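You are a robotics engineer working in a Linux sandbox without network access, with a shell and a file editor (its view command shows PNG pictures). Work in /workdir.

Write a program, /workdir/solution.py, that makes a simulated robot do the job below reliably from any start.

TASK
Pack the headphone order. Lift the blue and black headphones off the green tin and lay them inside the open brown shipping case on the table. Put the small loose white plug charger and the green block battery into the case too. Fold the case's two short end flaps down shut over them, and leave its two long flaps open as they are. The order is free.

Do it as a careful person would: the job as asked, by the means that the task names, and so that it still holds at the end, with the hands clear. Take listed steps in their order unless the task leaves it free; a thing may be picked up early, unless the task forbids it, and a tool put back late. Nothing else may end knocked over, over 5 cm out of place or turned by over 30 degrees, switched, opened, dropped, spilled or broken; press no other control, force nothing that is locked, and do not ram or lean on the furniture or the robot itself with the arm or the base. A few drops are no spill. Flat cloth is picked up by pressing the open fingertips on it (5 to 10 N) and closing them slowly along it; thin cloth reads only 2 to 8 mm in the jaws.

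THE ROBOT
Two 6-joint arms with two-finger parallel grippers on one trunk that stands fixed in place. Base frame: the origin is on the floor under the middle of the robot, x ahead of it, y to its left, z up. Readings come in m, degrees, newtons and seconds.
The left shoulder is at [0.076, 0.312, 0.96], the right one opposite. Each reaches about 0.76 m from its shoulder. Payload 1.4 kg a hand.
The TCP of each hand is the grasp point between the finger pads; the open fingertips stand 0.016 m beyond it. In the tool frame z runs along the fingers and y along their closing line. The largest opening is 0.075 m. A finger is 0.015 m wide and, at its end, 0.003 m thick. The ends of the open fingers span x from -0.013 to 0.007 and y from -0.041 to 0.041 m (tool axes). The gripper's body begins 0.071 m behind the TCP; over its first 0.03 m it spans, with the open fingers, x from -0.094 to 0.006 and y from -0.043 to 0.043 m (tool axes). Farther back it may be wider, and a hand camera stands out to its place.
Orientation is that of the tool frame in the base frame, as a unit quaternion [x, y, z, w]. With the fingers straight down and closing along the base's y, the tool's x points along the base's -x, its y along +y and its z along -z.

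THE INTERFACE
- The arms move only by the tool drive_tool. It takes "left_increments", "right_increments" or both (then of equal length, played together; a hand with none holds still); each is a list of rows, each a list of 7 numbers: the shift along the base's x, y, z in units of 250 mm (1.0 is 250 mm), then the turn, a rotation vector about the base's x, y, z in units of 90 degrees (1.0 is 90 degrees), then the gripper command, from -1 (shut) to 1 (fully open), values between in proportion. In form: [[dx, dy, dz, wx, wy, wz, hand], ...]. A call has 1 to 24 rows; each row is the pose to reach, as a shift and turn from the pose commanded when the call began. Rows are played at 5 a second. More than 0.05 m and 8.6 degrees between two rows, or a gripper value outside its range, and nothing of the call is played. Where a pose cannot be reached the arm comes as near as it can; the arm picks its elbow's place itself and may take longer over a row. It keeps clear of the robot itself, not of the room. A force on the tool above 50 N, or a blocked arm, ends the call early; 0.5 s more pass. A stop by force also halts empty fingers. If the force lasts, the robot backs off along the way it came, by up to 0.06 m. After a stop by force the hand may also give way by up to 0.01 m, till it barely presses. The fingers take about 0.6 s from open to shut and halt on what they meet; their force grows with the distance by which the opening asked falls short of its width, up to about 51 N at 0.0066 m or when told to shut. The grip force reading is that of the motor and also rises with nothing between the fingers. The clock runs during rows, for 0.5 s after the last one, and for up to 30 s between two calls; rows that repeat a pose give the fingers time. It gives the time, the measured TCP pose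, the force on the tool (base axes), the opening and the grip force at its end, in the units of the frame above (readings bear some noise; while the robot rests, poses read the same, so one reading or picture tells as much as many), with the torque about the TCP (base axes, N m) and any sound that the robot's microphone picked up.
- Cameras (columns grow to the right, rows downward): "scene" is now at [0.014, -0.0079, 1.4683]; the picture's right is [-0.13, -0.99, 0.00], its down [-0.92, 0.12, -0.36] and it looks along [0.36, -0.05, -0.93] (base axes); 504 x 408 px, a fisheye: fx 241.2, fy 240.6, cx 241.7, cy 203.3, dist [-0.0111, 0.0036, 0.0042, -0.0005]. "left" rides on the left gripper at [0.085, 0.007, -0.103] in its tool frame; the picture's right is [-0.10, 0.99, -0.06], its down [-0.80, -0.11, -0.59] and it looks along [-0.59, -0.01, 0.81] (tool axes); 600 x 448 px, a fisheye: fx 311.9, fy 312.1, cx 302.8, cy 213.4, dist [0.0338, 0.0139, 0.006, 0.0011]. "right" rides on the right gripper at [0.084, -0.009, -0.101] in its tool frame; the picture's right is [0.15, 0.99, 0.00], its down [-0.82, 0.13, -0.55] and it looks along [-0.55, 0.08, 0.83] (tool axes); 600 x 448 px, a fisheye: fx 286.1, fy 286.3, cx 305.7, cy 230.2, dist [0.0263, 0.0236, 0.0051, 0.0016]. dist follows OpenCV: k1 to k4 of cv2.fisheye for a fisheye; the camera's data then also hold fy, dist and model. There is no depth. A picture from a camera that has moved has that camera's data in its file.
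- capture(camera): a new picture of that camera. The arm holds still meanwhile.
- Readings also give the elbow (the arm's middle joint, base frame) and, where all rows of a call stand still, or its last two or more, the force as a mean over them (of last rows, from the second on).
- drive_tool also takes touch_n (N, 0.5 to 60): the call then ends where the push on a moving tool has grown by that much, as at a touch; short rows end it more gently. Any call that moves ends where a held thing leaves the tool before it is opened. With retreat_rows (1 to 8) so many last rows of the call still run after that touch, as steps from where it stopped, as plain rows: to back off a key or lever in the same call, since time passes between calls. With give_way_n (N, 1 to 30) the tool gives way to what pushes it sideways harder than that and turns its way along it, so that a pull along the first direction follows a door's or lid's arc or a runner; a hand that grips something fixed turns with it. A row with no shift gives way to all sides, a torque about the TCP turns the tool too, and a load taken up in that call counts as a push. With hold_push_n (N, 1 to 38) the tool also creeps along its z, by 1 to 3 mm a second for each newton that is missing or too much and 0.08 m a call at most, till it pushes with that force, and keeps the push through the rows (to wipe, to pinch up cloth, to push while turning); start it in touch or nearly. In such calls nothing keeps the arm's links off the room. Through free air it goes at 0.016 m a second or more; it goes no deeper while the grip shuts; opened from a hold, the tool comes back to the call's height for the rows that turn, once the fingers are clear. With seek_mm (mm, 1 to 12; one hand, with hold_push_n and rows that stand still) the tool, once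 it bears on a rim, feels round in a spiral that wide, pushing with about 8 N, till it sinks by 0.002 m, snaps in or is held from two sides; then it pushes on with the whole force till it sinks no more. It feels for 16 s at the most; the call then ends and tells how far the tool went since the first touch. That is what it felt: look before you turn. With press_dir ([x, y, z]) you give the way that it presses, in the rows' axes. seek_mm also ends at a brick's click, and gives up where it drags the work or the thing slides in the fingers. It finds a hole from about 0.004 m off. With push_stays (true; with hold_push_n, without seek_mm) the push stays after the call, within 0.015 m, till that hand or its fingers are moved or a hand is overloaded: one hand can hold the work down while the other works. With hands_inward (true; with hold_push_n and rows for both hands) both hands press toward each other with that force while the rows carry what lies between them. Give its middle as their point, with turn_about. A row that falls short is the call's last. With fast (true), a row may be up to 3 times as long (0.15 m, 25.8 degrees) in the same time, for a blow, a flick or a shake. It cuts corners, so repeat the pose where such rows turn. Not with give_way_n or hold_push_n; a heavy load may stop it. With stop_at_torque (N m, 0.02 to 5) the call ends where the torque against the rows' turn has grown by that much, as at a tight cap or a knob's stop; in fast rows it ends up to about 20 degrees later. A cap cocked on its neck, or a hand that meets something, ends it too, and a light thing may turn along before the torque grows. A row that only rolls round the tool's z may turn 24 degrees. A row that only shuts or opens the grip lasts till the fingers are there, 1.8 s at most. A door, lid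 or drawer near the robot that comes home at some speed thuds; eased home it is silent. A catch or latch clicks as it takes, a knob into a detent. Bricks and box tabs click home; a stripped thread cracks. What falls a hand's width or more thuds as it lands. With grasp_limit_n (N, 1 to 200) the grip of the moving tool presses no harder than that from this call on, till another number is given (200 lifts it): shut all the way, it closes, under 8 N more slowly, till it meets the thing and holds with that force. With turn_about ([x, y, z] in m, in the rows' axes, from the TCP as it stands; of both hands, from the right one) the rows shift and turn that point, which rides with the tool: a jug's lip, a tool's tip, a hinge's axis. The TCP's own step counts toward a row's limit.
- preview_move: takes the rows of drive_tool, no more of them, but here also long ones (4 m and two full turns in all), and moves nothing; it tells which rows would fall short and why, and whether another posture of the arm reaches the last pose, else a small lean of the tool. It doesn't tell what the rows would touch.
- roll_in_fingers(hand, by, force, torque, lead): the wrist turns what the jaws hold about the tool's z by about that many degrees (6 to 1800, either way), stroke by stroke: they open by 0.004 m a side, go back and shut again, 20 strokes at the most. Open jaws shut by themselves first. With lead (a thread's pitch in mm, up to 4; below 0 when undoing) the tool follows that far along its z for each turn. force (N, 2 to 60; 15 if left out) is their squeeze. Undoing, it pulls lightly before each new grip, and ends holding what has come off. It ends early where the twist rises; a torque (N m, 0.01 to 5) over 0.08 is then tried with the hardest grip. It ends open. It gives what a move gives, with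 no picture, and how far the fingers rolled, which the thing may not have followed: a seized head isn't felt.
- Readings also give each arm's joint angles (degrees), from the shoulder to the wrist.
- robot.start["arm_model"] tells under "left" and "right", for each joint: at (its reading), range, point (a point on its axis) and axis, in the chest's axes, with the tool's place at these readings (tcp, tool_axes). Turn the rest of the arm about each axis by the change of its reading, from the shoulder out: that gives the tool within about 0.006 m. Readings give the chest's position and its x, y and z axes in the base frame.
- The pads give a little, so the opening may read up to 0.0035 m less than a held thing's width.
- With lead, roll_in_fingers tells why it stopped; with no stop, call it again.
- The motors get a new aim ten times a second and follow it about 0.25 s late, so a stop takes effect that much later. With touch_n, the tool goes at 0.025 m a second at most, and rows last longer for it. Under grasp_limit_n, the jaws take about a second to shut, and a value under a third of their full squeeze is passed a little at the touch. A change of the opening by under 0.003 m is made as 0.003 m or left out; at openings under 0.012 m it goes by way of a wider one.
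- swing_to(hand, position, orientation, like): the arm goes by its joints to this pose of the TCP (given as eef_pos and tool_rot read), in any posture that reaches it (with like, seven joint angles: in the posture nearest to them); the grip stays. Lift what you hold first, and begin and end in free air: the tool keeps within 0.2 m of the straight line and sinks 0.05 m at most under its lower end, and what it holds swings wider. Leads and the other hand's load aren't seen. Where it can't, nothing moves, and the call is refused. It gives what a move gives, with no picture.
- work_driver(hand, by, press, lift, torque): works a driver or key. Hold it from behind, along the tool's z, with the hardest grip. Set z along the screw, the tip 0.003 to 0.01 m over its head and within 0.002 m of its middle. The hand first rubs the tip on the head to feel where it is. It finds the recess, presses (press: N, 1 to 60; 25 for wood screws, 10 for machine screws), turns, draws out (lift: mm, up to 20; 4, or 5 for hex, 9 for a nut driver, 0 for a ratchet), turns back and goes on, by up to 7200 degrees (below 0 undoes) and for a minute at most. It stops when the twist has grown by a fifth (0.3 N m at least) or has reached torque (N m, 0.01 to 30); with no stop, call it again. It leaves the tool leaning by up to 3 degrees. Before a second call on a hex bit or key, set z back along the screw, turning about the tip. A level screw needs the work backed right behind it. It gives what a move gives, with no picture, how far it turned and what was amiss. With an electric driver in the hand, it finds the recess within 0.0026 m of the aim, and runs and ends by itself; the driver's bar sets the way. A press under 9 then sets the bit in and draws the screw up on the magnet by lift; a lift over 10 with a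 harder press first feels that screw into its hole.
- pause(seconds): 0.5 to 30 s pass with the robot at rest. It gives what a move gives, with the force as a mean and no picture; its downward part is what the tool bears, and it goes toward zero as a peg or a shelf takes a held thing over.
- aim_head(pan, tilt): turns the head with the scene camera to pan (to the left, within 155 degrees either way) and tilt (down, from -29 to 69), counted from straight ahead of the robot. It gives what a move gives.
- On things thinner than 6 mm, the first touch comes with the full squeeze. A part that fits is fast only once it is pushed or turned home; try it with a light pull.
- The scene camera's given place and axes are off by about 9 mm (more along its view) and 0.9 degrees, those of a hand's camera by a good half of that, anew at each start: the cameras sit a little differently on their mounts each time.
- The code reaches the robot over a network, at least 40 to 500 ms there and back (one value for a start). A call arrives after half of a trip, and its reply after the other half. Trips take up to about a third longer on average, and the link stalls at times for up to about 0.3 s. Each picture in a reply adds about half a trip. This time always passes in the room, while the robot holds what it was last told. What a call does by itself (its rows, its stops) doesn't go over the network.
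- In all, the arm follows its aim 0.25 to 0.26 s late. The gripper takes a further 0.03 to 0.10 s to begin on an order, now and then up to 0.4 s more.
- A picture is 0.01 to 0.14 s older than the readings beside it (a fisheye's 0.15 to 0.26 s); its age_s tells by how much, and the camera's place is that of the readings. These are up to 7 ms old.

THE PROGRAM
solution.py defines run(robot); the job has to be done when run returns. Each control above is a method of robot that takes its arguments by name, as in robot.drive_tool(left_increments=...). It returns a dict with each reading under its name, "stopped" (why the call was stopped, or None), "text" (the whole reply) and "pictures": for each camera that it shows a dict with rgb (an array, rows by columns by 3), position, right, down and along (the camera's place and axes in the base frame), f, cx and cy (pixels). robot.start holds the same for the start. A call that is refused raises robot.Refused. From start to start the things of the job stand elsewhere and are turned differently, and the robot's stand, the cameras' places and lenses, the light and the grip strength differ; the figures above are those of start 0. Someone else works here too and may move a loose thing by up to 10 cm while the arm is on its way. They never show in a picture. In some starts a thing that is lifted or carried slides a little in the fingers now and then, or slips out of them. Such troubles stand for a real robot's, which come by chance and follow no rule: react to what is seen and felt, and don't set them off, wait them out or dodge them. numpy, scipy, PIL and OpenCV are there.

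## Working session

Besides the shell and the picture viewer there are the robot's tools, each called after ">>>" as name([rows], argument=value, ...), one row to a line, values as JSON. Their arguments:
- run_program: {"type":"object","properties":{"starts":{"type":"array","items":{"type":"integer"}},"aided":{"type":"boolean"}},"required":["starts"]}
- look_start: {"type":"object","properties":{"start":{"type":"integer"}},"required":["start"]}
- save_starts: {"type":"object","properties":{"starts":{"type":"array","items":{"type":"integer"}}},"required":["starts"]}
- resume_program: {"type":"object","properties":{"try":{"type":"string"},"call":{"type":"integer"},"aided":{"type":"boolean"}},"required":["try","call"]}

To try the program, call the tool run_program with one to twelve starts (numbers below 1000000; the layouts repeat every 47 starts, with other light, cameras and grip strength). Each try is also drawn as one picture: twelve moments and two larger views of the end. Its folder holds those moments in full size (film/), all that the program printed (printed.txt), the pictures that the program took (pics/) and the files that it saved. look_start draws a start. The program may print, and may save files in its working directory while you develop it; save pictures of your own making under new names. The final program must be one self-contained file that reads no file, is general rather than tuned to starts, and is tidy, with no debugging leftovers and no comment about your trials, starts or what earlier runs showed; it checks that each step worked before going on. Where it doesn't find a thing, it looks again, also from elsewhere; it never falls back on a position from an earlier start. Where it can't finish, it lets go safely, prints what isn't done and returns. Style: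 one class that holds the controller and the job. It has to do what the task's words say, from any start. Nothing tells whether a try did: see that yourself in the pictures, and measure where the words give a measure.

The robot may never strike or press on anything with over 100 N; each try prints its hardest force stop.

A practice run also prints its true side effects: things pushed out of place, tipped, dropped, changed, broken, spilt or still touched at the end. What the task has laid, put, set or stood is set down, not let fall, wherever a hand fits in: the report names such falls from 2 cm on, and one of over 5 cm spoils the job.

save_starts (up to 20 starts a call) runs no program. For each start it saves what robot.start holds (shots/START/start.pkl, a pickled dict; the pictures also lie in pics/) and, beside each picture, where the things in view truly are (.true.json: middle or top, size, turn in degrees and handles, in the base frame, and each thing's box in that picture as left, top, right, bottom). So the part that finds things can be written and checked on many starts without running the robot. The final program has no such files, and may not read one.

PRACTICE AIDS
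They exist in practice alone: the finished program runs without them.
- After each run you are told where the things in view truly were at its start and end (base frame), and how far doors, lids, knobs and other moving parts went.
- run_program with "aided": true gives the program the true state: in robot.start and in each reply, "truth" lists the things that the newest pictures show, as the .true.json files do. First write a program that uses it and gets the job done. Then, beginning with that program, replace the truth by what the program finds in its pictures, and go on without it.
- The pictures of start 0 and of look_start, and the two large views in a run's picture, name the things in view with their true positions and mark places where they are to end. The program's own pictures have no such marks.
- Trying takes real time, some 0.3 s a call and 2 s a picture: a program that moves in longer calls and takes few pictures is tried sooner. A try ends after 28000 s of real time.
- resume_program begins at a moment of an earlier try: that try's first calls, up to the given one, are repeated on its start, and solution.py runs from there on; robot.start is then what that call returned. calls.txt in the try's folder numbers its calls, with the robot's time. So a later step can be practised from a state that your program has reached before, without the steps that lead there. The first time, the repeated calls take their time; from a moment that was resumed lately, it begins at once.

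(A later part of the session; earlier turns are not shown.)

```bash
cd /workdir; cat src/l_job.py
```

```text
    # ------------------------------------------------------------ sliding the case
    def surroundings(self, case):
        return self.obstacles(case) + self.tin + [table_box(case.table + 0.03)]

    def best_tow(self, case, goal, bend=None):
        plans = [Rec(cost=np.inf)]
        for hand in HANDS:
            for index in (0, 2):
                if case.flaps[index].angle > BENT - 0.4 and bend in (None, index):
                    plan = plan_tow(self.base(hand), case, index, goal, self.surroundings(case), bend == index)
                    plans.append(Rec(**vars(plan), hand=hand, index=index))
        return min(plans, key=lambda plan: plan.cost)

    def tow(self, goal, bend=None):
        """Takes the case by a short flap and slides it to a goal; a flap given as bend is turned in on the way.

        The held end is raised a little, since a case that is pressed onto the table sticks.
        """
        plan = self.best_tow(self.case, goal, bend)
        if plan.cost > 4:
            raise Setback("no hand can take the case by its flap")
        hand = plan.hand
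        self.use(hand, TOW_OPENING)
        self.follow(hand, self.approach(hand, plan.way[0], 0.05), SLOW)
        self.set_grip(hand, 0.0, 25)
        try:
            self.arrive(hand, self.raised(hand, plan.way, TOW_LIFT), TOW_LIFT)
            self.move_case(with_flap(slid(self.case, goal), plan.index, plan.angle))
            self.follow(hand, [self.posture(hand)], CREEP)
        finally:
            self.set_grip(hand, TOW_OPENING)
            self.check_case(touched=True)

    def bring_within_reach(self, cost_at, **choice):
        """Slides the case to where a step costs clearly less; tells whether there is such a place."""
        outside = [box for thing in self.things.values() if not within(self.case, thing.middle) for box in thing.boxes]
        boxes = outside + self.tin + TRUNK + keep_out(self.table)
        goals = tow_goals(self.case, self.home, self.table, boxes, **choice)
        costs = [cost_at(slid(self.case, goal)) + 6 * remoteness(goal - self.case.v[:4]) for goal in goals]
        wanted = min(cost_at(self.case) - 0.5, WORKABLE)
        for k in np.argsort(costs)[:4]:
            if costs[k] < wanted and self.best_tow(self.case, goals[k]).cost < 3:
                self.tow(goals[k])
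                return True
        return False

    def return_case(self):
        """Slides the case back to its place; a case that lags behind the hand is aimed beyond it."""
        for slack, beyond in ((0.015, 0), (0.02, 0.6), (0.025, 0.9)):
            miss = self.home - self.case.v[:4]
            if remoteness(miss) > slack:
                self.tow(self.home + miss * min(beyond, 0.03 / remoteness(miss)))
        if remoteness(self.home - self.case.v[:4]) > 0.035:
            raise Setback("the case is not back in its place")

    # ------------------------------------------------------------ packing
    def round_about(self, thing, case):
        """The boxes that a hand with a thing keeps clear of, and those that it may come close to."""
        return case_boxes(case) + self.obstacles(case, thing.name), self.tin + [table_box(case.table - 0.005)]

    def transfer(self, hand, thing, grip, across, case, kept_free=(), hold=None):
        boxes, grounds = self.round_about(thing, case)
        kept_free = [box for other in kept_free for box in carried(other, self.case, case).boxes]
        plan = plan_transfer(self.base(hand), thing, grip, across, case, boxes, grounds, kept_free, hold)
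        return Rec(**vars(plan), hand=hand)

    def best_transfer(self, name, case, kept_free=()):
        thing = self.things[name]
        plans = [self.transfer(hand, thing, grip, grip.across + half_turn, case, kept_free)
                 for hand in HANDS if norm(thing.middle - TURRET[hand]) < 0.82
                 for grip in thing.grips for half_turn in (0, np.pi)]
        return min(plans, key=lambda plan: plan.cost, default=Rec(cost=np.inf))

    def room_for_headphones(self, name):
        """The headphones as they are to lie in the case, if they are to go in after this thing."""
        if name == "headphones" or "headphones" not in self.things or self.is_packed("headphones"):
            return []
        plan = self.best_transfer("headphones", self.case)
        return [plan.laid] if plan.cost < HOPELESS else []

    def is_packed(self, name):
        return name in self.things and within(self.case, self.things[name].middle)

    def plan_packing(self, name):
        """A plan to pack a thing; the case is first slid into reach, or back out of the arm's way, if need be."""
        def cost_at(case):
            return self.best_transfer(name, case, kept_free).cost

        def out_of_the_way(case):
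            return clearance(self.base(unhindered.hand), unhindered.take, unhindered.wide, case_boxes(case)) > 0.012

        kept_free = self.room_for_headphones(name)
        plan = self.best_transfer(name, self.case, kept_free)
        if plan.cost > 5:
            if not self.bring_within_reach(cost_at) and plan.cost > WORKABLE:
                unhindered = self.best_transfer(name, make_case(np.r_[self.case.v[:6], np.zeros(6)]))
                if unhindered.cost < WORKABLE and self.bring_within_reach(cost_at, farther=0.12, suits=out_of_the_way):
                    self.locate(name)
            plan = self.best_transfer(name, self.case, self.room_for_headphones(name))
        if plan.cost > WORKABLE:
            raise Setback(f"the {name} cannot be got at")
        return plan

    def last_look(self, plan):
        """How far the place to grip lies from where it was found, across the sight of the hand just before it."""
        thing, view = plan.thing, classify(self.photograph(plan.hand), self.case)
        freedom, sight = np.array([0.02, 0.02, 0.008, 0.35, 0.03]), unit(plan.grip.point - view.p)
        seen = fit_thing(thing.name, [view], self.case, thing.stance, thing.u, freedom)
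        shift = min((grip.point - plan.grip.point for grip in seen.grips), key=norm)
        shift -= (shift @ sight) * sight
        if seen.quality > 0.45 and norm(shift) < 0.018:
            return shift * [1, 1, 0.5]
        if shown(view, plan.grip.point, 0.02) < 0.3 or any(norm(thing.middle - p) < 0.01 for p in self.doubted):
            return np.zeros(3)
        self.doubted.append(thing.middle)
        raise Setback(f"the {thing.name} cannot be seen where expected")

    def seize(self, plan):
        hand, name = plan.hand, plan.thing.name
        self.use(hand, plan.wide)
        p, R, _ = forward(self.base(hand), self.approach(hand, plan.take, 0.065))
        way = reach_toward(self.base(hand), p + self.last_look(plan), R)
        self.arrive(hand, way, RESTING * (name in BLOCKS))
        self.held, plan.take = plan, way[-1]
        del self.things[name]
        self.set_grip(hand, 0.0, GRIP_FORCE[name])
        if not self.holds():
            self.missed.append(plan.thing.middle)
            raise Setback(f"the fingers missed the {name}")

    def take(self, plan):
        """Lifts a thing; a block that could only be gripped askew is first slid to a better place."""
        if plan.thing.name in BLOCKS and norm(plan.hold[1:3]) > 0.36:
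            shift = plan_shift(self.base(plan.hand), plan, self.table, *self.round_about(plan.thing, self.case))
            if shift.cost < plan.cost + 0.5:
                self.seize(plan)
                self.arrive(plan.hand, shift.way, RESTING)
                self.let_go(shift.laid)
                plan = self.plan_packing(self.locate(plan.thing.name).name)
        self.seize(plan)
        lift = self.way_out(plan.hand, plan.take)
        if plan.thing.name in BLOCKS:
            self.carry_inward(plan, lift)
        else:
            self.follow(plan.hand, lift, SLOW)
        self.check_hold()

    def carry_inward(self, plan, lift):
        """Begins a lift and goes on to above the case, keeping the held block away from the table's edges."""
        def toll(q):
            middles, radii = arm_balls(self.base(hand), q, self.opening(hand), plan.load)
            gap, height = (box_distance(middles, boxes) - radii).min(-1), (middles[..., 2] - radii).min(-1)
            return (1 + np.exp((0.055 - gap) / 0.012) + np.exp((self.case.table + 0.1 - height) / 0.03)
                    + 60 * brink(self.table, middles[..., 0, :]) * ~within(self.case, middles[..., 0, :]))

        hand, boxes = plan.hand, self.room(0)
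        onward = self.route(hand, lift[-1], self.way_out(hand, plan.lay)[-1])
        way = np.vstack([lift[:2], improve_path(np.vstack([lift[2:], onward]), toll)])
        self.follow(hand, way[:6], SLOW)
        self.check_hold()
        self.follow(hand, way[6:], STEADY)

    def holds(self):
        return self.opening(self.held.hand) > 0.008

    def check_hold(self):
        if not self.holds():
            raise Setback(f"the {self.held.thing.name} is not in the fingers")

    def let_go(self, thing):
        """Frees what is held, which then lies as this thing."""
        hand = self.held.hand
        self.set_grip(hand, max(self.opening(hand), self.held.grip.width) + RELEASE)
        self.things[thing.name], self.last_places[thing.name] = thing, thing.middle
        self.located.discard(thing.name)
        self.held, self.views = None, []
        self.back_off(hand)

    def set_down(self, posture, thing):
        self.arrive(self.held.hand, self.approach(self.held.hand, posture, 0.035), RESTING * (thing.name in BLOCKS))
        self.check_hold()
        self.let_go(thing)

    def pack(self, name):
        if self.held:
            held = self.held
            plan = self.transfer(held.hand, held.thing, held.grip, held.across, self.case,
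                                 self.room_for_headphones(name), held.hold)
            if plan.cost < 8:
                held.lay, held.laid = plan.lay, plan.laid
            else:
                self.put_back()
        if not self.held and name not in self.located:
            self.locate(name)
        if not self.held and not self.is_packed(name):
            self.take(self.plan_packing(name))
        if self.held:
            self.set_down(self.held.lay, self.held.laid)
            if not within(self.case, self.locate(name).middle):
                raise Setback(f"the {name} is not in the case")

    def put_back(self):
        if self.held:
            self.set_down(self.held.take, self.held.thing)

    # ------------------------------------------------------------ folding
    def best_stroke(self, case, index):
        boxes = self.surroundings(case) + case_boxes(case, index)
        plans = [Rec(**vars(plan_stroke(self.base(hand), case, index, boxes)), hand=hand) for hand in HANDS]
        return min(plans, key=lambda plan: plan.cost)

    def is_last(self, index):
        """Whether no other flap is left to slide the case by."""
        return self.case.flaps[2 - index].angle < BENT

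    def stroke(self, index):
        """Pushes a flap with the shut fingers, as far as they can follow it; tells whether the case slid instead."""
        plan = self.best_stroke(self.case, index)
        if plan.cost > 1.8 and not self.is_last(index):
            self.bring_within_reach(lambda case: self.best_stroke(case, index).cost)
            plan = self.best_stroke(self.case, index)
        if plan.cost > HOPELESS:
            raise Setback("a flap is out of reach")
        hand, done, slides = plan.hand, 0, False
        self.use(hand, 0.0)
        self.follow(hand, self.approach(hand, plan.way[0], 0.035), SLOW)
        try:
            while done < len(plan.way) - 1 and not slides:
                self.follow(hand, plan.way[done + 1:done + 4], SLOW if done + 4 < len(plan.way) else CREEP)
                done = min(done + 3, len(plan.way) - 1)
                self.case = with_flap(self.case, index, max(plan.angles[done], SHUT))
                slides = plan.angles[done] > BENT - 0.6 and self.case_has_moved()
            self.follow(hand, plan.way[done::-1][:3 + 2 * slides], SLOW)
            self.case = with_flap(self.case, index, max(plan.angles[max(done - 3 * slides, 1)], SHUT))
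        finally:
            self.check_case(touched=True)
        return slides

    def bend(self, index):
        """Grips a flap that is too stiff to be pushed over, and turns it in till a push bears down on it."""
        if self.best_tow(self.case, self.home, index).cost < 2:
            return self.tow(self.home, index)
        if not self.is_last(index):
            self.bring_within_reach(lambda case: self.best_tow(case, case.v[:4], index).cost)
        self.tow(self.case.v[:4], index)

    def fold(self, index):
        for strokes in range(7):
            if self.case.flaps[index].angle < SHUT + 0.03 + 0.015 * strokes:
                return
            if strokes and self.is_last(index) and self.case.flaps[index].angle > BENT - 0.4:
                self.attempt(self.return_case, tries=1)
            if self.stroke(index) and self.case.flaps[index].angle > BENT:
                self.bend(index)
        raise Setback("a flap does not shut")

    # ------------------------------------------------------------ the job
    def recover(self):
        """Gets the arms clear after a setback, and looks at the case anew."""
        self.state = self.robot.pause(seconds=1.0)
        for hand in HANDS:
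            if self.strain(hand) > 0.03:
                self.follow(hand, [self.posture(hand)], SLOW)
        if self.held:
            self.set_grip(self.held.hand, 0.0, GRIP_FORCE[self.held.thing.name])
            if not self.holds():
                below = self.read_pose(self.held.hand)[0]
                self.last_places[self.held.thing.name], self.held = np.r_[below[:2], self.case.table + 0.02], None
        self.views, self.located = [], set()
        if self.home is not None:
            if not self.held or self.case_has_moved():
                self.check_case()
        elif self.case:
            for hand in HANDS:
                self.park(hand)

    def attempt(self, step, *arguments, tries=5):
        """Whether a step worked within some tries."""
        for k in range(tries):
            try:
                if k:
                    self.recover()
                step(*arguments)
                return True
            except (Setback, ValueError) as setback:
                print(f"Setback: {setback}.")
        return False

    def work(self):
        """Does the job; gives what is not done."""
        if not self.attempt(self.survey, tries=2):
            return ["finding the case", "packing", "folding the flaps"]
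        for name in GRIP_FORCE:
            self.attempt(self.locate, name, tries=1)
        undone = []
        for name in GRIP_FORCE:
            if not self.attempt(self.pack, name, tries=6):
                undone.append(f"packing the {name}")
                if not self.attempt(self.put_back, tries=2):
                    return undone + [f"setting the {name} down", "all that follows"]
        if undone:
            self.attempt(self.return_case, tries=2)
            return undone + ["folding the flaps"]
        near, far = sorted((0, 2), key=lambda index: norm(self.case.flaps[index].hinge))
        steps = {"folding the far flap": (self.fold, far), "sliding the case back": (self.return_case,),
                 "folding the near flap": (self.fold, near)}
        undone = [label for label, step in steps.items() if not self.attempt(*step, tries=3)]
        return undone + ["leaving the case in its place"] * bool(remoteness(self.home - self.case.v[:4]) > 0.05)

    def run(self):
        undone = self.work()
        if self.case and not all([self.attempt(self.park, hand, tries=2) for hand in HANDS]):
            undone.append("getting the hands clear")
        print("Not done: " + ", ".join(undone) + "." if undone else "The order is packed and the end flaps are shut.")


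def run(robot):
    Packer(robot).run()
```

```bash
cd /workdir; cat src/f_flap.py
```

```text
# ---------------------------------------------------------------- planning the folding of a flap
SHUT, BENT = -np.pi / 2, -0.4
TOW_OPENING = 0.045


def pushing(base, flap, u, boxes):
    """Postures in which the shut fingers bear on a flap's outside, and their costs.

    A sample holds the fingertip's place along and away from the hinge, the tool's pitch, yaw and roll.
    A standing flap is pushed near its end, where it takes the least force, so that the case stays put.
    """
    outside = np.cross(flap.side, flap.up)
    tip = flap.hinge + u[:, :1] * flap.side + u[:, 1:2] * flap.up
    R = tool_toward(base, tip, u[:, 2:])
    finger = hand_balls(0.0)[:FINGERS]
    local = (tip[:, None] - flap.hinge + (finger[:, :3] - FINGERTIP) @ np.swapaxes(R, 1, 2)) @ flap_box(flap)[1]
    beside = np.hypot(np.maximum(np.abs(local[..., 0]) - flap.half, 0), np.maximum(local[..., 1] - flap.length, 0))
    thick = np.sqrt(np.maximum(finger[:, 3] ** 2 - beside ** 2, 0))
    lift = np.where(beside < finger[:, 3] + 0.003, thick + CARD - local[..., 2], 0).max(1)
    q, cost, near, middles, radii = pose_arm(base, tip + lift[:, None] * outside - R @ FINGERTIP, R, 0.0)
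    upright = np.cos(min(flap.angle, 0)) ** 2
    cost += crowding(flap.half - np.abs(u[:, 0]), 0.032) + (lift / 0.04) ** 2
    cost += crowding(flap.length - np.hypot(u[:, 1], lift), 0.034 - 0.013 * upright)
    cost += crowding(u[:, 1] - 0.01, 0.07) + 1.5 * upright * np.maximum(flap.length / u[:, 1] - 1.15, 0)
    rest = box_distance(middles[:, FINGERS:], [flap_box(flap)]) - radii[FINGERS:]
    cost[near] += crowding((box_distance(middles, boxes) - radii).min(1), 0.03) + crowding(rest.min(1), 0.03)
    return q, cost


def plan_stroke(base, case, index, boxes):
    """Postures that push a flap from just outside of where it stands toward shut, as far as they can follow it.

    Their cost is the worst one till the flap stands upright or has got well on.
    """
    def cost_of(u, angle):
        return pushing(base, with_flap(case, index, angle).flaps[index], u, boxes)

    rng, flap = np.random.default_rng(0), case.flaps[index]
    angles = np.linspace(flap.angle + 0.15, SHUT - 0.22, int((flap.angle - SHUT) / 0.14) + 4)
    low, high = np.array([[-flap.half, 0.03, 1.5, -1.3, -2.0], [flap.half, flap.length, 3.7, 1.3, 2.0]])
    u = evolve(lambda x: cost_of(x, angles[0])[1], rng.uniform(low, high, (5000, 5)), low, high)[0][None]
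    ways, costs, total = np.zeros((1, 0, 6)), np.zeros((1, 0)), np.zeros(1)
    for angle in angles:
        q, cost = cost_of(u, angle)
        keep = varied_best(u, total + cost, low, high, 40)
        parent = np.r_[keep, rng.choice(keep, 1000)]
        noise = rng.normal(0, 0.04, (len(parent), 5)) * (rng.random((len(parent), 5)) < 0.6)
        noise[:len(keep)] = 0
        ways, costs = np.concatenate([ways, q[:, None]], 1)[parent], np.c_[costs, cost][parent]
        u, total = u[parent] + noise * (high - low), (total + cost)[parent] + 2 * norm(noise)
    count = np.argmax(np.r_[costs[0], np.inf] > np.clip(costs[0, :3].max() + 1, 3, 6))
    cost = costs[0, angles > min(flap.angle - 0.6, 0)].max() + 0.02 * min(costs[0].max(), 10)
    return Rec(way=ways[0, :count], angles=angles[:count], cost=cost + HOPELESS * (count < 3))


def towing(base, cases, index, angle, u, boxes):
    """Postures that turn a short flap toward an angle while the case goes through some places, and their worst cost.

    A sample holds the grip's place along and away from the hinge, the tool's turn in the flap's
    plane, which way round the hand is, and the flap's last angle.
    """
    postures, worst = [], 0
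    for part, case in zip(np.linspace(0, 1, len(cases)), cases):
        flap = case.flaps[index]
        swing = turn(part * (u[:, 4:] - flap.angle) * flap.side)
        y = np.where(u[:, 3:4] < 0, -1, 1) * np.cross(flap.side, flap.up)
        z = np.sin(u[:, 2:3]) * flap.side - np.cos(u[:, 2:3]) * flap.up
        p = flap.hinge + (swing @ (u[:, :1] * flap.side + u[:, 1:2] * flap.up)[..., None])[..., 0]
        q, cost, near, middles, radii = pose_arm(base, p, swing @ np.stack([np.cross(y, z), y, z], -1), TOW_OPENING)
        rest = box_distance(flap.hinge + (middles[:, FINGERS:] - flap.hinge) @ swing[near], [flap_box(flap)])
        cost[near] += crowding((box_distance(middles, boxes + case_boxes(case, index)) - radii).min(1), 0.03)
        cost[near] += crowding((rest - radii[FINGERS:]).min(1), 0.03)
        postures.append(q)
        worst = np.maximum(worst, cost)
    inset = np.minimum(flap.half - np.abs(u[:, 0]), flap.length - u[:, 1])
    effort = 0.3 * (u[:, 4] - angle) ** 2 + 0.3 * (u[:, 0] / flap.half) ** 2
    return np.stack(postures, 1), worst + crowding(inset, 0.045) + effort


def slid(case, goal):
    """The case at a goal (x, y, table height, yaw)."""
    return make_case(np.r_[goal, case.v[4:]])


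def case_track(case, goal, count):
    return [slid(case, place) for place in np.linspace(case.v[:4], goal, count)]


def remoteness(move):
    """About how far a move (x, y, height, yaw) takes the case's walls."""
    return norm(move * np.array([1, 1, 0, 0.13]))


def plan_tow(base, case, index, goal, boxes, bend=False):
    """Postures that slide the case to a goal by a short flap, which stays about as it is or is bent well in."""
    def held(u, steps):
        return towing(base, case_track(case, goal, steps), index, SHUT if bend else flap.angle, u, boxes)

    flap = case.flaps[index]
    least, most = (-1.0, BENT - 0.15) if bend else (min(flap.angle, -0.2), 0.9)
    low, high = np.array([[-flap.half, 0.03, -1.9, -1, least], [flap.half, flap.length, 1.9, 1, most]])
    u = np.random.default_rng(0).uniform(low, high, (3000, 5))
    best, cost = evolve(lambda x: held(x, 3 + bend)[1], u, low, high, 5)
    return Rec(way=held(best[None], 12)[0][0], cost=cost / (1 + bend), angle=best[4])


def tow_goals(case, home, table, boxes, farther=0.0, suits=None):
    """Well spread, suitable places that the case can be slid to, touching nothing and hardly farther back than home."""
    def depth(goal):
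        return (case_edges(slid(case, goal), 2)[0].reshape(4, 7, 2, 3)[:, 4] @ table.axes[:, 0]).max()

    def gap(goal):
        return box_distance(np.vstack([case_edges(c)[0] for c in case_track(case, goal, 4)]), boxes).min()

    samples, shortest = (3000, 1.0) if suits else (600, 0.3)
    moves = np.random.default_rng(0).uniform([-0.16, -0.14, 0, -0.5], [farther, 0.14, 0, 0.5], (samples, 4))
    goals = home + np.c_[moves[:, :3] @ table.axes.T * np.linspace(shortest, 1, samples)[:, None], moves[:, 3]]
    deepest, least_gap = depth(home) + farther + 0.012, min(gap(case.v[:4]) - 0.003, 0.025)
    goals = [goal for goal in goals[over_table(table, goals[:, :3]) > 0.085]
             if (not suits or suits(slid(case, goal))) and depth(goal) < deepest and gap(goal) > least_gap]
    chosen = [case.v[:4]]
    for _ in goals[:18]:
        chosen.append(max(goals, key=lambda goal: remoteness(goal - chosen).min()))
    return chosen[1:]


# ---------------------------------------------------------------- ways out of tight places
WITHDRAW_SHIFTS = np.array([[x, y, z] for x in (-12, -4, 0, 4, 12) for y in (-12, -4, 0, 4, 12) for z in (3, 12)]) / 1e3
WITHDRAW_TURNS = np.vstack([np.zeros(3), np.eye(3), -np.eye(3), CORNERS[::2] * [1, 1, 0]]) * 0.05


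def withdraw(base, q, opening, boxes, load, height):
    """Postures from a tight place out into free air, with all of the hand and its load above a height."""
    shifts = np.repeat(WITHDRAW_SHIFTS, len(WITHDRAW_TURNS), 0)
    turns = np.tile(WITHDRAW_TURNS, (len(WITHDRAW_SHIFTS), 1))
    effort = 0.25 * norm(shifts[:, :2]) - 0.3 * shifts[:, 2] + 0.015 * norm(turns)
    way, start = [q], forward(base, q)[0]
    for _ in range(30):
        p, R, _ = forward(base, way[-1])
        q, room = inverse(base, p + shifts, turn(turns) @ R)
        usable = np.flatnonzero(room >= min(room.max(), 0))
        middles, radii = arm_balls(base, q[usable], opening, load)
        gap = box_distance(middles, boxes) - radii
        pressure = 0.008 * np.log(np.exp(-gap / 0.008).sum(1) + np.exp(-5))
        best = np.argmin(pressure + effort[usable])
        way.append(q[usable[best]])
        if gap[best].min() > 0.04 and (middles[best, :, 2] - radii).min() > height and norm(p - start) > 0.05:
            break
    return np.array(way)
```

```bash
cd /workdir; cat src/k_control.py
```

```text
# ---------------------------------------------------------------- the robot and the job
PARK = {"left": np.radians([75, -35, 85, 82, 0, 0]), "right": np.radians([-75, -35, 85, 82, 0, 0])}
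HEAD_POSES = [(0, 52), (15, 55), (-15, 55), (0, 62), (0, 45), (30, 52), (-30, 52)]
FAST, STEADY, SLOW, CREEP = 0.04, 0.022, 0.009, 0.004
RESTING, TOW_LIFT = 0.012, 0.03
GRIP_FORCE = {"battery": 35, "charger": 35, "headphones": 45}


class Setback(Exception):
    """A step did not go as planned."""


class Packer:
    def __init__(self, robot):
        self.robot, self.state = robot, robot.start
        self.rng = np.random.default_rng(0)
        self.aim = {hand: self.read_joints(hand) for hand in HANDS}
        self.trim = {hand: np.zeros(6) for hand in HANDS}
        self.grip = dict.fromkeys(HANDS, FULL_OPENING)
        self.calibration = {"scene": np.zeros(6), "left": np.zeros(15), "right": np.zeros(15)}
        self.casts = {camera: [colour_cast(p["rgb"])] for camera, p in robot.start["pictures"].items()}
        self.mounts = {hand: self.mount_of(hand, read_picture(robot.start["pictures"][hand])) for hand in HANDS}
        self.head_poses = iter(HEAD_POSES)
        self.case = self.home = self.table = self.held = None
        self.things, self.last_places, self.located = {}, {}, set()
        self.views, self.tin, self.doubted, self.missed = [], [], [], []

    # ------------------------------------------------------------ moving
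    def read_pose(self, hand):
        return np.array(self.state[hand + "_eef_pos"]), Rotation.from_quat(self.state[hand + "_tool_rot"]).as_matrix()

    def opening(self, hand):
        return self.state[hand + "_opening"]

    def load(self, hand):
        return self.held.load if self.held and self.held.hand == hand else None

    def base(self, hand):
        return TURRET[hand] + self.calibration[hand][6:9]

    def read_joints(self, hand):
        return inverse(TURRET[hand], *self.read_pose(hand))[0]

    def posture(self, hand):
        return self.read_joints(hand) + self.calibration[hand][:6]

    def strain(self, hand):
        """How far the soft arm is held off its aim."""
        return apart(self.aim[hand], self.read_joints(hand))

    def play(self, hand, joints, **options):
        """Drives the tool through the poses of some joint readings, one to a row."""
        for first in range(0, len(joints), 24):
            q = np.vstack([self.aim[hand], joints[first:first + 24]])
            p, R, _ = forward(TURRET[hand], q)
            grip = np.full(len(q), 2 * self.grip[hand] / FULL_OPENING - 1)
            rows = np.c_[(p - p[0]) / 0.25, rotvec(R @ R[0].T) / (np.pi / 2), grip][1:]
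            try:
                self.state = self.robot.drive_tool(**{hand + "_increments": rows.tolist()}, **options)
            except self.robot.Refused as refusal:
                raise Setback(f"a move of the {hand} arm was refused: {refusal}") from None
            stopped, short = self.state["stopped"], re.search(r"out of reach.*?row (\d+)", self.state["text"])
            self.aim[hand] = self.read_joints(hand) if stopped else q[int(short[1]) if short else -1]
            if stopped or norm(self.aim[hand] - q[-1]) > 0.03 or self.strain(hand) > 0.065:
                self.trim[hand] = np.zeros(6)
                raise Setback(stopped or f"the {hand} arm fell short")

    def follow(self, hand, postures, speed):
        """Moves through true postures, by at most speed metres a row."""
        goals = np.asarray(postures) - self.calibration[hand][:6] + self.trim[hand]
        corners = np.vstack([self.aim[hand], goals.clip(JOINT_LOW - JOINT_RESERVE, JOINT_HIGH + JOINT_RESERVE)])
        q = np.vstack([joint_steps(a, b, 0.001) for a, b in zip(corners, corners[1:])])
        p, R, _ = forward(TURRET[hand], q)
        turns = np.maximum(norm(rotvec(R[1:] @ np.swapaxes(R[:-1], 1, 2))), 0.7 * np.abs(np.diff(q, axis=0)).max(1))
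        rows = np.r_[0, np.cumsum(np.maximum(norm(np.diff(p, axis=0)) / speed, turns / min(5 * speed, 0.13)))]
        marks = np.linspace(0, rows[-1], int(rows[-1]) + 2)[1:]
        self.play(hand, q[np.minimum(np.searchsorted(rows, marks), len(q) - 1)])

    def settle(self, hand, posture):
        """Takes up what the soft joints have left of the way to a posture, unless something holds the arm off it."""
        for _ in range(2):
            left = apart(posture, self.posture(hand))
            if left < 0.003 or self.strain(hand) + 0.7 * left > 0.05:
                break
            self.trim[hand] = np.clip(self.trim[hand] + 0.7 * (posture - self.posture(hand)), -0.04, 0.04)
            self.follow(hand, [posture], SLOW)

    def raised(self, hand, way, height):
        p, R, _ = forward(self.base(hand), way)
        return reach_toward(self.base(hand), p + height * UP, R)

    def arrive(self, hand, way, sink=0.0):
        """Goes to the end of a way; with sink, the soft arm then aims so much lower, to rest its fingers or load."""
        self.follow(hand, way, SLOW)
        in_free_air = self.trim[hand]
        self.settle(hand, way[-1])
        if sink:
            self.follow(hand, self.raised(hand, way[-1:], -sink), CREEP)
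        self.trim[hand] = in_free_air

    def set_grip(self, hand, opening, force=30):
        self.grip[hand] = min(opening, FULL_OPENING)
        self.play(hand, [self.aim[hand]] * 3, grasp_limit_n=force)

    def obstacles(self, case, without=None):
        """Boxes round the trunk, the rack and the things to be packed, as they lie with the case at some place."""
        things = [carried(thing, self.case, case) for name, thing in self.things.items() if name != without]
        return TRUNK + keep_out(self.table) + [box for thing in things for box in thing.boxes]

    def room(self, over_table):
        return self.obstacles(self.case) + self.tin + case_boxes(self.case) + [table_box(self.case.table + over_table)]

    def route(self, hand, start, goal):
        """A way through free air, high over the table."""
        load = self.load(hand)
        for margin in (0.035, 0.02) if load is None else (0.06, 0.035, 0.02):
            way = plan_path(self.base(hand), start, goal, self.opening(hand), self.room(0.06), load, margin)
            if way is not None:
                return way[1:]
        raise Setback(f"there is no free way for the {hand} arm")

    def travel(self, hand, goal):
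        self.trim[hand] = np.zeros(6)
        self.follow(hand, self.route(hand, self.posture(hand), goal), FAST if self.load(hand) is None else STEADY)

    def way_out(self, hand, posture):
        inside = within(self.case, forward(self.base(hand), posture)[0])
        height = self.case.rim + 0.03 if inside else self.case.table + 0.10
        return withdraw(self.base(hand), posture, self.opening(hand), self.room(0), self.load(hand), height)

    def back_off(self, hand):
        if clearance(self.base(hand), self.posture(hand), self.opening(hand), self.room(0.06), self.load(hand)) < 0.025:
            self.follow(hand, self.way_out(hand, self.posture(hand)), SLOW)

    def approach(self, hand, posture, distance):
        """Comes to rest at a distance before a posture in a tight place; gives the rest of the way."""
        way = self.way_out(hand, posture)
        places = forward(self.base(hand), way)[0]
        stop = np.argmin(np.abs(norm(places - places[0]) - distance))
        self.travel(hand, way[-1])
        if self.case_has_moved():
            raise Setback("the case has been moved")
        self.follow(hand, way[stop:][::-1], SLOW)
        self.settle(hand, way[stop])
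        return way[stop::-1]

    def park(self, hand):
        """Puts an arm aside. It hardly sags there, so its readings tell what is commanded, also after a stop."""
        if np.abs(self.posture(hand) - PARK[hand]).max() > 0.2:
            self.back_off(hand)
            self.travel(hand, PARK[hand])
            if self.strain(hand) > 0.012:
                self.aim[hand] = self.read_joints(hand)

    def use(self, hand, opening):
        """Gets a hand ready in free air, with the other arm out of its way."""
        self.park(HANDS[hand == "left"])
        self.back_off(hand)
        if self.grip[hand] != opening:
            self.set_grip(hand, opening, 15)

    def rise(self, hand):
        """Lifts a hand straight up, tilting it as far as its reach asks for, and parks it."""
        p, R = self.read_pose(hand)
        tilts = turn(np.outer(np.linspace(0, 1.3, 100), heading(self.posture(hand)[0] - np.pi / 2))) @ R
        way = []
        for height in np.arange(p[2] + 0.015, 1.15, 0.015):
            q, room = inverse(TURRET[hand], np.r_[p[:2], height], tilts)
            way.append(q[np.argmax(np.minimum(room, 0))])
        self.follow(hand, way + [PARK[hand]], STEADY)

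    # ------------------------------------------------------------ seeing
    def mount_of(self, hand, view):
        p, R = self.read_pose(hand)
        return Rec(lens=view.lens, p=(view.p - p) @ R, R=R.T @ view.R)

    def photograph(self, camera):
        self.state = self.robot.pause(seconds=0.5)
        view = read_picture(self.robot.capture(camera=camera)["pictures"][camera])
        self.casts[camera].append(colour_cast(view.rgb))
        casts = np.array(self.casts[camera])
        warmth = casts[:, 0] - casts[:, 2]
        develop(view, np.median(casts[warmth < warmth.min() + 0.12], 0))
        view.camera, view.slack = camera, np.zeros(6)
        if camera == "scene":
            view.read, view.free = Rec(p=view.p, R=view.R), free_sight(view.lens)
        else:
            view.read, view.free = self.mounts[camera], self.past_fingers(camera, self.opening(camera))
            view.q = self.read_joints(camera)
        return place_view(view, self.calibration)

    def past_fingers(self, hand, opening):
        mount = shifted(self.mounts[hand], self.calibration[hand][9:])
        return free_sight(mount.lens, mount, opening, 10)

    def viewpoint(self, hand, target, distance, slant=0.0, extent=0.0, past=(), unlike=()):
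        """The best posture to see round a target from a distance and slant, past some boxes and unlike some views."""
        base, mount = self.base(hand), self.mounts[hand]
        q = self.rng.uniform(*np.radians([[-35, -35, 33, -20, -45, -110], [35, 80, 150, 82, 45, 110]]), (30000, 6))
        q[:, 0] += np.arctan2(*(target - base)[1::-1])
        p, R, _ = forward(base, q)
        eye, axes = p + R @ mount.p, R @ mount.R
        aimed = (unit(target - eye) * (axes @ unit([0, -0.22, 1]))).sum(1) > np.cos(0.36)
        near = norm((p - base)[:, :2]) < max(norm((target - base)[:2]) + 0.03, 0.4)
        index = np.flatnonzero(aimed & near & (p[:, 1] * np.sign(base[1]) > -0.2))
        index = index[clearance(base, q[index], FULL_OPENING, self.room(0.06)) > 0.04]
        if not len(index):
            return Rec(cost=np.inf)
        q, eye, axes, points = q[index], eye[index, None], axes[index], target + SPACE * extent
        seen = sample(self.past_fingers(hand, FULL_OPENING), to_pixels(mount.lens, (points - eye) @ axes))
        ray = target - eye[:, 0]
        cost = 10 * np.abs(norm(ray) - distance) + (2.5 + 5 * slant) * np.abs(unit(ray)[:, 2] + np.cos(slant))
        cost -= 5 * (seen * ~hidden(eye, points, past)).mean(1)
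        cost += np.any(extent) * norm((q - self.posture(hand)) * JOINT_LEVER)
        for view in unlike:
            cost += 1.5 * np.exp(-(norm(unit(ray) - unit(target - view.p)) / 0.35) ** 2)
        return Rec(hand=hand, posture=q[cost.argmin()], cost=cost.min())

    def look_from(self, viewpoint):
        if viewpoint.cost == np.inf:
            raise Setback("no camera can be aimed there")
        self.use(viewpoint.hand, FULL_OPENING)
        self.travel(viewpoint.hand, viewpoint.posture)
        return self.photograph(viewpoint.hand)

    def first_sight(self):
        """A head picture that shows the case, and the case in it."""
        for pan, tilt in self.head_poses:
            self.state = self.robot.aim_head(pan=pan, tilt=tilt)
            scene = self.photograph("scene")
            case, quality = search_case(scene)
            if quality > 0.72:
                return scene, case
        raise Setback("the case is not to be seen")

    def survey(self):
        """Finds the case and the table, and calibrates the arms and cameras on them."""
        if self.case is None:
            for hand in HANDS:
                self.rise(hand)
        self.calibration = {camera: 0 * x for camera, x in self.calibration.items()}
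        scene, case = self.first_sight()
        self.case = case_at_height(case, scene.p, 0.85)
        self.table = find_table([scene], self.case)
        scene.match = match_case(scene, case, 3)
        views, tips = [scene], {}
        for hand in HANDS:
            pictures = [self.robot.start["pictures"][hand]["rgb"]]
            for distance in (0.55, 0.42, 0.35):
                view = self.look_from(self.viewpoint(hand, self.case.foot + 0.06 * UP, distance, unlike=views[-1:]))
                pictures.append(view.rgb)
                tips[hand] = view.read, find_fingertips(view.read, pictures)
                cases = [self.case] if views[1:] else [case_at_height(case, scene.p, z) for z in (0.70, 0.76, 0.82)]
                options = [(place_by_case(view, c, 0.03, 0.07), c) for c in cases]
                best, self.case = max(options, key=lambda o: agreement(match_case(*o, 3)) - norm(o[0].p - view.p))
                view.match = match_case(best, self.case, 3)
                views.append(view)
                self.case, self.calibration = adjust(views, [], tips, self.case, self.calibration)
                self.case = scan_flaps(views, self.case, -15)
                self.table = find_table([scene], self.case)
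                for seen in views:
                    seen.match = match_case(seen, self.case, 3)
        prints = [table_print(view, self.case) for view in views]
        links = [(a, b, *match_print(a, b, prints[i], prints[k]))
                 for i, a in enumerate(views) for k, b in enumerate(views[:i])]
        for _ in range(2):
            self.case, self.calibration = adjust(views, links, tips, self.case, self.calibration)
        if np.mean([agreement(match_case(view, self.case, 3)) for view in views]) < 0.55:
            self.case = case_at_height(case, scene.p, 0.85)
            raise Setback("the cameras do not agree on the case")
        self.table, self.home = find_table(views, self.case), self.case.v[:4]
        self.views = [classify(view, self.case) for view in views]

    def refit_case(self, scene):
        freedom = [0.05, 0.05, 0, 0.2, 0, 0, 0, 0, 0.2, 0, 0.2, 0]
        searches = (8, 5, 3, 3), (30, 20, 14, 8, 8, 5, 3, 3)
        return max((fit_case([scene], self.case, freedom, reaches) for reaches in searches), key=lambda fit: fit[1])

    def case_has_moved(self):
        """Whether a look past the arm shows the case elsewhere."""
        scene = self.photograph("scene")
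        case, quality = self.refit_case(scene)
        better = quality > agreement(match_case(scene, self.case, 3)) + 0.12
        return bool(better and remoteness(case.v[:4] - self.case.v[:4]) > 0.015)

    def check_case(self, touched=False):
        """Brings the case's place and its flaps' angles up to date, with both arms out of the picture."""
        for hand in HANDS:
            self.park(hand)
        scene = self.photograph("scene")
        case, quality = self.refit_case(scene)
        if quality < 0.7:
            case, quality = max((case, quality), search_case(scene, self.case), key=lambda fit: fit[1])
        if quality < 0.45:
            raise Setback("the case is not to be seen")
        if not touched and remoteness(case.v[:4] - self.case.v[:4]) > 0.03:
            self.home = self.home + case.v[:4] - self.case.v[:4]
        self.move_case(scan_flaps([scene], case))
        self.views = [classify(scene, self.case)]

    def move_case(self, case):
        self.things = {name: carried(thing, self.case, case) for name, thing in self.things.items()}
        self.last_places.update({name: thing.middle for name, thing in self.things.items()})
        self.case = case

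    def look_closely(self, name, target):
        """Adds a close picture of a place to the views."""
        unlike = [view for view in self.views[-3:] if norm(view.p - target) < CLOSE]
        options = [self.viewpoint(hand, target, 0.22 + 2 * EXTENT[name][0], SLANT[name],
                                  EXTENT[name] + [0.025, 0.025, 0], case_boxes(self.case), unlike) for hand in HANDS]
        view = self.look_from(min(options, key=lambda option: option.cost))
        self.views = self.views[-13:] + [classify(view, self.case)]

    def locate(self, name):
        """Looks for a thing, first where it was last, till close pictures show it well enough."""
        tried = []
        for looks in range(14):
            thing = find_thing(name, self.views, self.case, self.table, self.missed)
            inside = thing.quality > 0 and within(self.case, thing.middle)
            wanted = SURE - 0.003 * looks + (0 if inside else 0.18 * 0.6 ** looks)
            if thing.quality > wanted and thing.close >= (1 if inside else 2):
                self.things[name], self.last_places[name] = thing, thing.middle
                self.located.add(name)
                if name == "headphones" and thing.v[2] > self.case.table + 0.03:
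                    self.tin = [tin_box(thing)]
                return thing
            if not looks and name in self.last_places and thing.quality < SURE + 0.1:
                tried.append(self.last_places[name])
            elif thing.quality > SURE or thing.quality > FAIR and looks % (2 if thing.close < 2 else 4) == 0:
                tried.append(thing.middle)
            else:
                near = self.last_places.get(name, self.case.foot)
                tried.append(least_seen(self.views, self.case, self.table, near, tried))
            self.look_closely(name, tried[-1])
        raise Setback(f"the {name} cannot be found")
```

```bash
cd /workdir; cat src/[a-l]_*.py > /tmp/cur.py; diff final_v2.py /tmp/cur.py; cat src/probe5.py; cat src/dev.py; cat tools/t_tows.py; cat tools/tw.sh; ls runs | tail -20
```

```text
1414a1415
> RESTING, TOW_LIFT = 0.012, 0.03
1497,1498c1498,1503
<     def arrive(self, hand, way, to_rest=False):
<         """Goes to the end of a way; with to_rest, the soft arm then rests the fingertips or their load there."""
---
>     def raised(self, hand, way, height):
>         p, R, _ = forward(self.base(hand), way)
>         return reach_toward(self.base(hand), p + height * UP, R)
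> 
>     def arrive(self, hand, way, sink=0.0):
>         """Goes to the end of a way; with sink, the soft arm then aims so much lower, to rest its fingers or load."""
1502,1504c1507,1508
<         if to_rest:
<             p, R, _ = forward(self.base(hand), way[-1:])
<             self.follow(hand, reach_toward(self.base(hand), p - 0.012 * UP, R), CREEP)
---
>         if sink:
>             self.follow(hand, self.raised(hand, way[-1:], -sink), CREEP)
1757c1761,1764
<         """Takes the case by a short flap and slides it to a goal; a flap given as bend is turned in on the way."""
---
>         """Takes the case by a short flap and slides it to a goal; a flap given as bend is turned in on the way.
> 
>         The held end is raised a little, since a case that is pressed onto the table sticks.
>         """
1766c1773
<             self.arrive(hand, plan.way)
---
>             self.arrive(hand, self.raised(hand, plan.way, TOW_LIFT), TOW_LIFT)
1862c1869
<         self.arrive(hand, way, name in BLOCKS)
---
>         self.arrive(hand, way, RESTING * (name in BLOCKS))
1876c1883
<                 self.arrive(plan.hand, shift.way, to_rest=True)
---
>                 self.arrive(plan.hand, shift.way, RESTING)
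1919c1926
<         self.arrive(self.held.hand, self.approach(self.held.hand, posture, 0.035), thing.name in BLOCKS)
---
>         self.arrive(self.held.hand, self.approach(self.held.hand, posture, 0.035), RESTING * (thing.name in BLOCKS))

def work(self):
    self.attempt(self.survey)
    z=self.case.table; y0=np.pi*round((self.case.yaw+0.15)/np.pi)
    for goal in ([0.546,-0.06,32],[0.618,-0.118,12],[0.52,-0.03,-5],[0.618,-0.118,12],[0.58,-0.05,-9],[0.618,-0.118,12]):
        self.attempt(self.tow,np.r_[goal[:2],z,y0+np.radians(goal[2])],tries=1)
    return []
Packer.work=work
_run=run
def run(robot):
    pics=robot.start.setdefault('pictures',{})
    for c in ('scene','left','right'):
        if c not in pics: pics[c]=robot.capture(camera=c)['pictures'][c]
    _run(robot)


import pickle, time, traceback
np.set_printoptions(precision=3,suppress=True,linewidth=200,legacy='1.25')
def true_case(T):
    c=T['empty shipping case']; L,W,H=c['size']; yaw=np.radians(c['yaw']); ang=np.radians([40,45,40,45.]); ys=[]
    for k,t in T.items():
        if 'flap' in k:
            o=np.cross(t['axis'],UP); a=np.arctan2(o[1],o[0]); i=int(round((a-yaw)/(np.pi/2))); ang[i%4]=np.radians(t['now']); ys.append(a-i*np.pi/2)
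    return make_case([*c['centre'][:2],c['foot_top_z'][0],np.mean(ys+[yaw]),L-0.004,W-0.004,H,0.49*W,*ang])
def true_things(T):
    o={}
    if 'headphones' in T:
        t=T['headphones']; s=t['size'][1]/0.168; o['headphones']=make_headphones([*t['centre'][:2],t['centre'][2]-0.0325*s,np.radians(t['yaw']+90),s])
    if 'plug charger' in T:
        t=T['plug charger']; L,W,H=t['size']; y=np.radians(t['yaw']); c=np.array(t['centre'])-heading(y)*0.15*L
        o['charger']=make_block('charger',[*c[:2],t['foot_top_z'][0],y,0.7*L,W,H])
    if 'block battery' in T:
        t=T['block battery']; o['battery']=make_block('battery',[*t['centre'][:2],t['foot_top_z'][0],np.radians(t['yaw']),*t['size']])
    return o
class Spy:
    """Wraps the robot: logs calls and keeps the truth."""
    def __init__(s,robot):
        s.r=robot; s.start=robot.start; s.Refused=robot.Refused; s.T={}; s.log=open('log.txt','w'); s.n=0; s.note(robot.start)
    def say(s,*a): print(*a,file=s.log,flush=True)
    def note(s,r):
        t=r.get('truth')
        if t:
            for x in (t['things'] if isinstance(t,dict) else t): s.T[x['name']]=x
    def __getattr__(s,name):
        def call(**kw):
            r=getattr(s.r,name)(**kw); s.n+=1; s.note(r)
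            if name=='drive_tool':
                h='left' if 'left_increments' in kw else 'right'
                extra=[l for l in r['text'].split('\n') if not l.startswith(('left_','right_','chest','head pan','t:')) and 'allow a turn' not in l]
                s.say('   #%d'%s.n,h,len(kw[h+'_increments']),'t',r['t'],r[h+'_eef_pos'],'F',r[h+'_contact_force'],'open',r[h+'_opening'],r[h+'_grasp_force'],r['stopped'] or '',extra or '')
            elif name=='capture': s.say('   #%d'%s.n,'capture',kw['camera'])
            return r
        return call
def brief(x):
    if isinstance(x,Rec): return '{'+' '.join(f'{k}={brief(getattr(x,k))}' for k in ('name','hand','index','cost','taken','u','v','quality','stance','close','camera') if hasattr(x,k))+'}'
    if isinstance(x,np.ndarray): return str(x) if x.size<=40 and x.ndim==1 else f'<{x.shape}>'
    if isinstance(x,float): return '%.3f'%x
    if isinstance(x,(list,tuple)): return '('+', '.join(brief(y) for y in x)+')' if len(x)<5 else f'<{len(x)}>'
    return str(x)
def traced(cls,skip=('strain','read_pose','opening','base','posture','read_joints','viewpoint','look_from','play','obstacles','airspace','mount_of','surroundings','follow','use','park','load','room','past_fingers','transfer','holds','check_hold','is_packed','way_out','back_off','move_case','attempt','refit_case','is_last','route')):
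    def wrap(name,f):
        def g(self,*a,**k):
            say=self.robot.say; t0=time.process_time(); say('>',name,*map(brief,a))
            try: r=f(self,*a,**k)
            except Setback as e: say('!',name,e); raise
            if name=='photograph':
                self.robot.views.append({k:v for k,v in vars(r).items() if k in('lens','rgb','p','R','camera','read','q')}|{'free':r.free.astype(np.uint8),'cast':np.log((r.rgb[0,0]+4.0)/r.colour[0,0]),'case':self.case and self.case.v,'n':self.robot.n,'T':dict(self.robot.T),'cal':dict(self.calibration)})
            elif r is not None: say('<',name,brief(r),'%.1fs'%(time.process_time()-t0))
            return r
        return g
    for name,f in list(vars(cls).items()):
        if callable(f) and not name.startswith('_') and name not in skip: setattr(cls,name,wrap(name,f))
def case_error(case,tc):
    d=case.v-tc.v; fl=round(d[3]/np.pi)%2; d[3]=(d[3]+np.pi/2)%np.pi-np.pi/2; d[8:]=np.roll(case.v[8:],2*fl)-tc.v[8:]
    return (d[:3]*1000).round(),np.degrees(d[3]).round(1),(d[4:8]*1000).round(),np.degrees(d[8:]).round()

def run(robot):
    global find_thing, fit_thing
    r=Spy(robot); r.views=[]; traced(Packer); s=Packer(r); ft=find_thing; fi=fit_thing
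    def find_thing(*a):
        t=ft(*a); r.say('  found',brief(t)); return t
    def fit_thing(*a):
        t=fi(*a)
        if a[5][3]<1: r.say('  last look',brief(t))
        return t
    global plan_shift; ps=plan_shift
    def plan_shift(*a):
        t=ps(*a); r.say('  shift',brief(t)); return t
    J=[]; pl=s.play; sg=s.set_grip; fo=s.follow; goal={}
    def play(hand,joints,**k):
        a=(s.aim[hand],s.read_joints(hand))
        try: pl(hand,joints,**k)
        finally: J.append((r.n,hand,*a,np.array(joints),s.read_joints(hand),s.state[hand+'_contact_force'],s.held and s.held.thing.name))
    def follow(hand,way,speed):
        goal[hand]=way[-1]; fo(hand,way,speed)
        r.say('      off',(np.subtract(*forward(TURRET[hand],[s.posture(hand),way[-1]])[0])*1000).round())
    s.play,s.follow=play,follow
    try: s.run()
    except Exception: print(traceback.format_exc())
    import resource; r.say('cpu',time.process_time(),'MB',resource.getrusage(resource.RUSAGE_SELF).ru_maxrss/1024)
    pickle.dump(J,open('joints.pkl','wb')); pickle.dump(r.views,open('views.pkl','wb'))
from lib import *
import re
for run in sys.argv[1:]:
    try: L=open(f'/workdir/runs/{run}/log.txt').read().split('\n'); D=pickle.load(open(f'/workdir/runs/{run}/views.pkl','rb'))
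    except Exception: continue
    for i,l in enumerate(L):
        if l.startswith('> tow'):
            goal=np.array(re.search(r'\[(.*?)\]',l)[1].split(),float); k=i; offs=[]; on=False; n0=None
            while not L[k].startswith(('> check_case','!')):
                if L[k].startswith('> set_grip'): on=' 25' in L[k]
                m=re.match(r'   #(\d+)',L[k])
                if m and on: n0=n0 or int(m[1])
                if on and 'off [' in L[k]: offs.append(round(norm(np.array(re.search(r'\[(.*?)\]',L[k])[1].split(),float))))
                k+=1
            if not n0: continue
            a=true_case([d for d in D if d['n']<n0][-1]['T']); b=true_case([d for d in D if d['n']>n0][0]['T'])
            w=lambda d: np.r_[d[:2]*1000,np.degrees((d[3]+np.pi/2)%np.pi-np.pi/2)].round().astype(int)
            print(run,'move',w(goal-a.v[:4]),'miss',w(goal-b.v[:4]),'off',offs,'flaps',np.degrees(b.v[8:]-a.v[8:]).round().astype(int),l.split(']')[1])
#!/bin/sh
# the gripped part of each tow
awk '/^> tow/{print} /^> set_grip/{p=($0~/ 25$/)} p||/^! tow/' /workdir/runs/$1/log.txt | grep -E "^> tow|^   #[0-9]+ (left|right)|off \[|^! tow" | cut -c1-135 | awk '/off \[/{printf " %s", $0; next} {printf "\n%s", $0}' | sed -E 's/ +/ /g'; echo
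029_start205
030_start205
030_start79
030_start80
030_start81
030_start82
030_start83
031_start206
031_start207
031_start208
031_start209
031_start210
031_start211
032_start162
032_start209
033_start209
034_start209
035_start209
036_start209
037_start209
```

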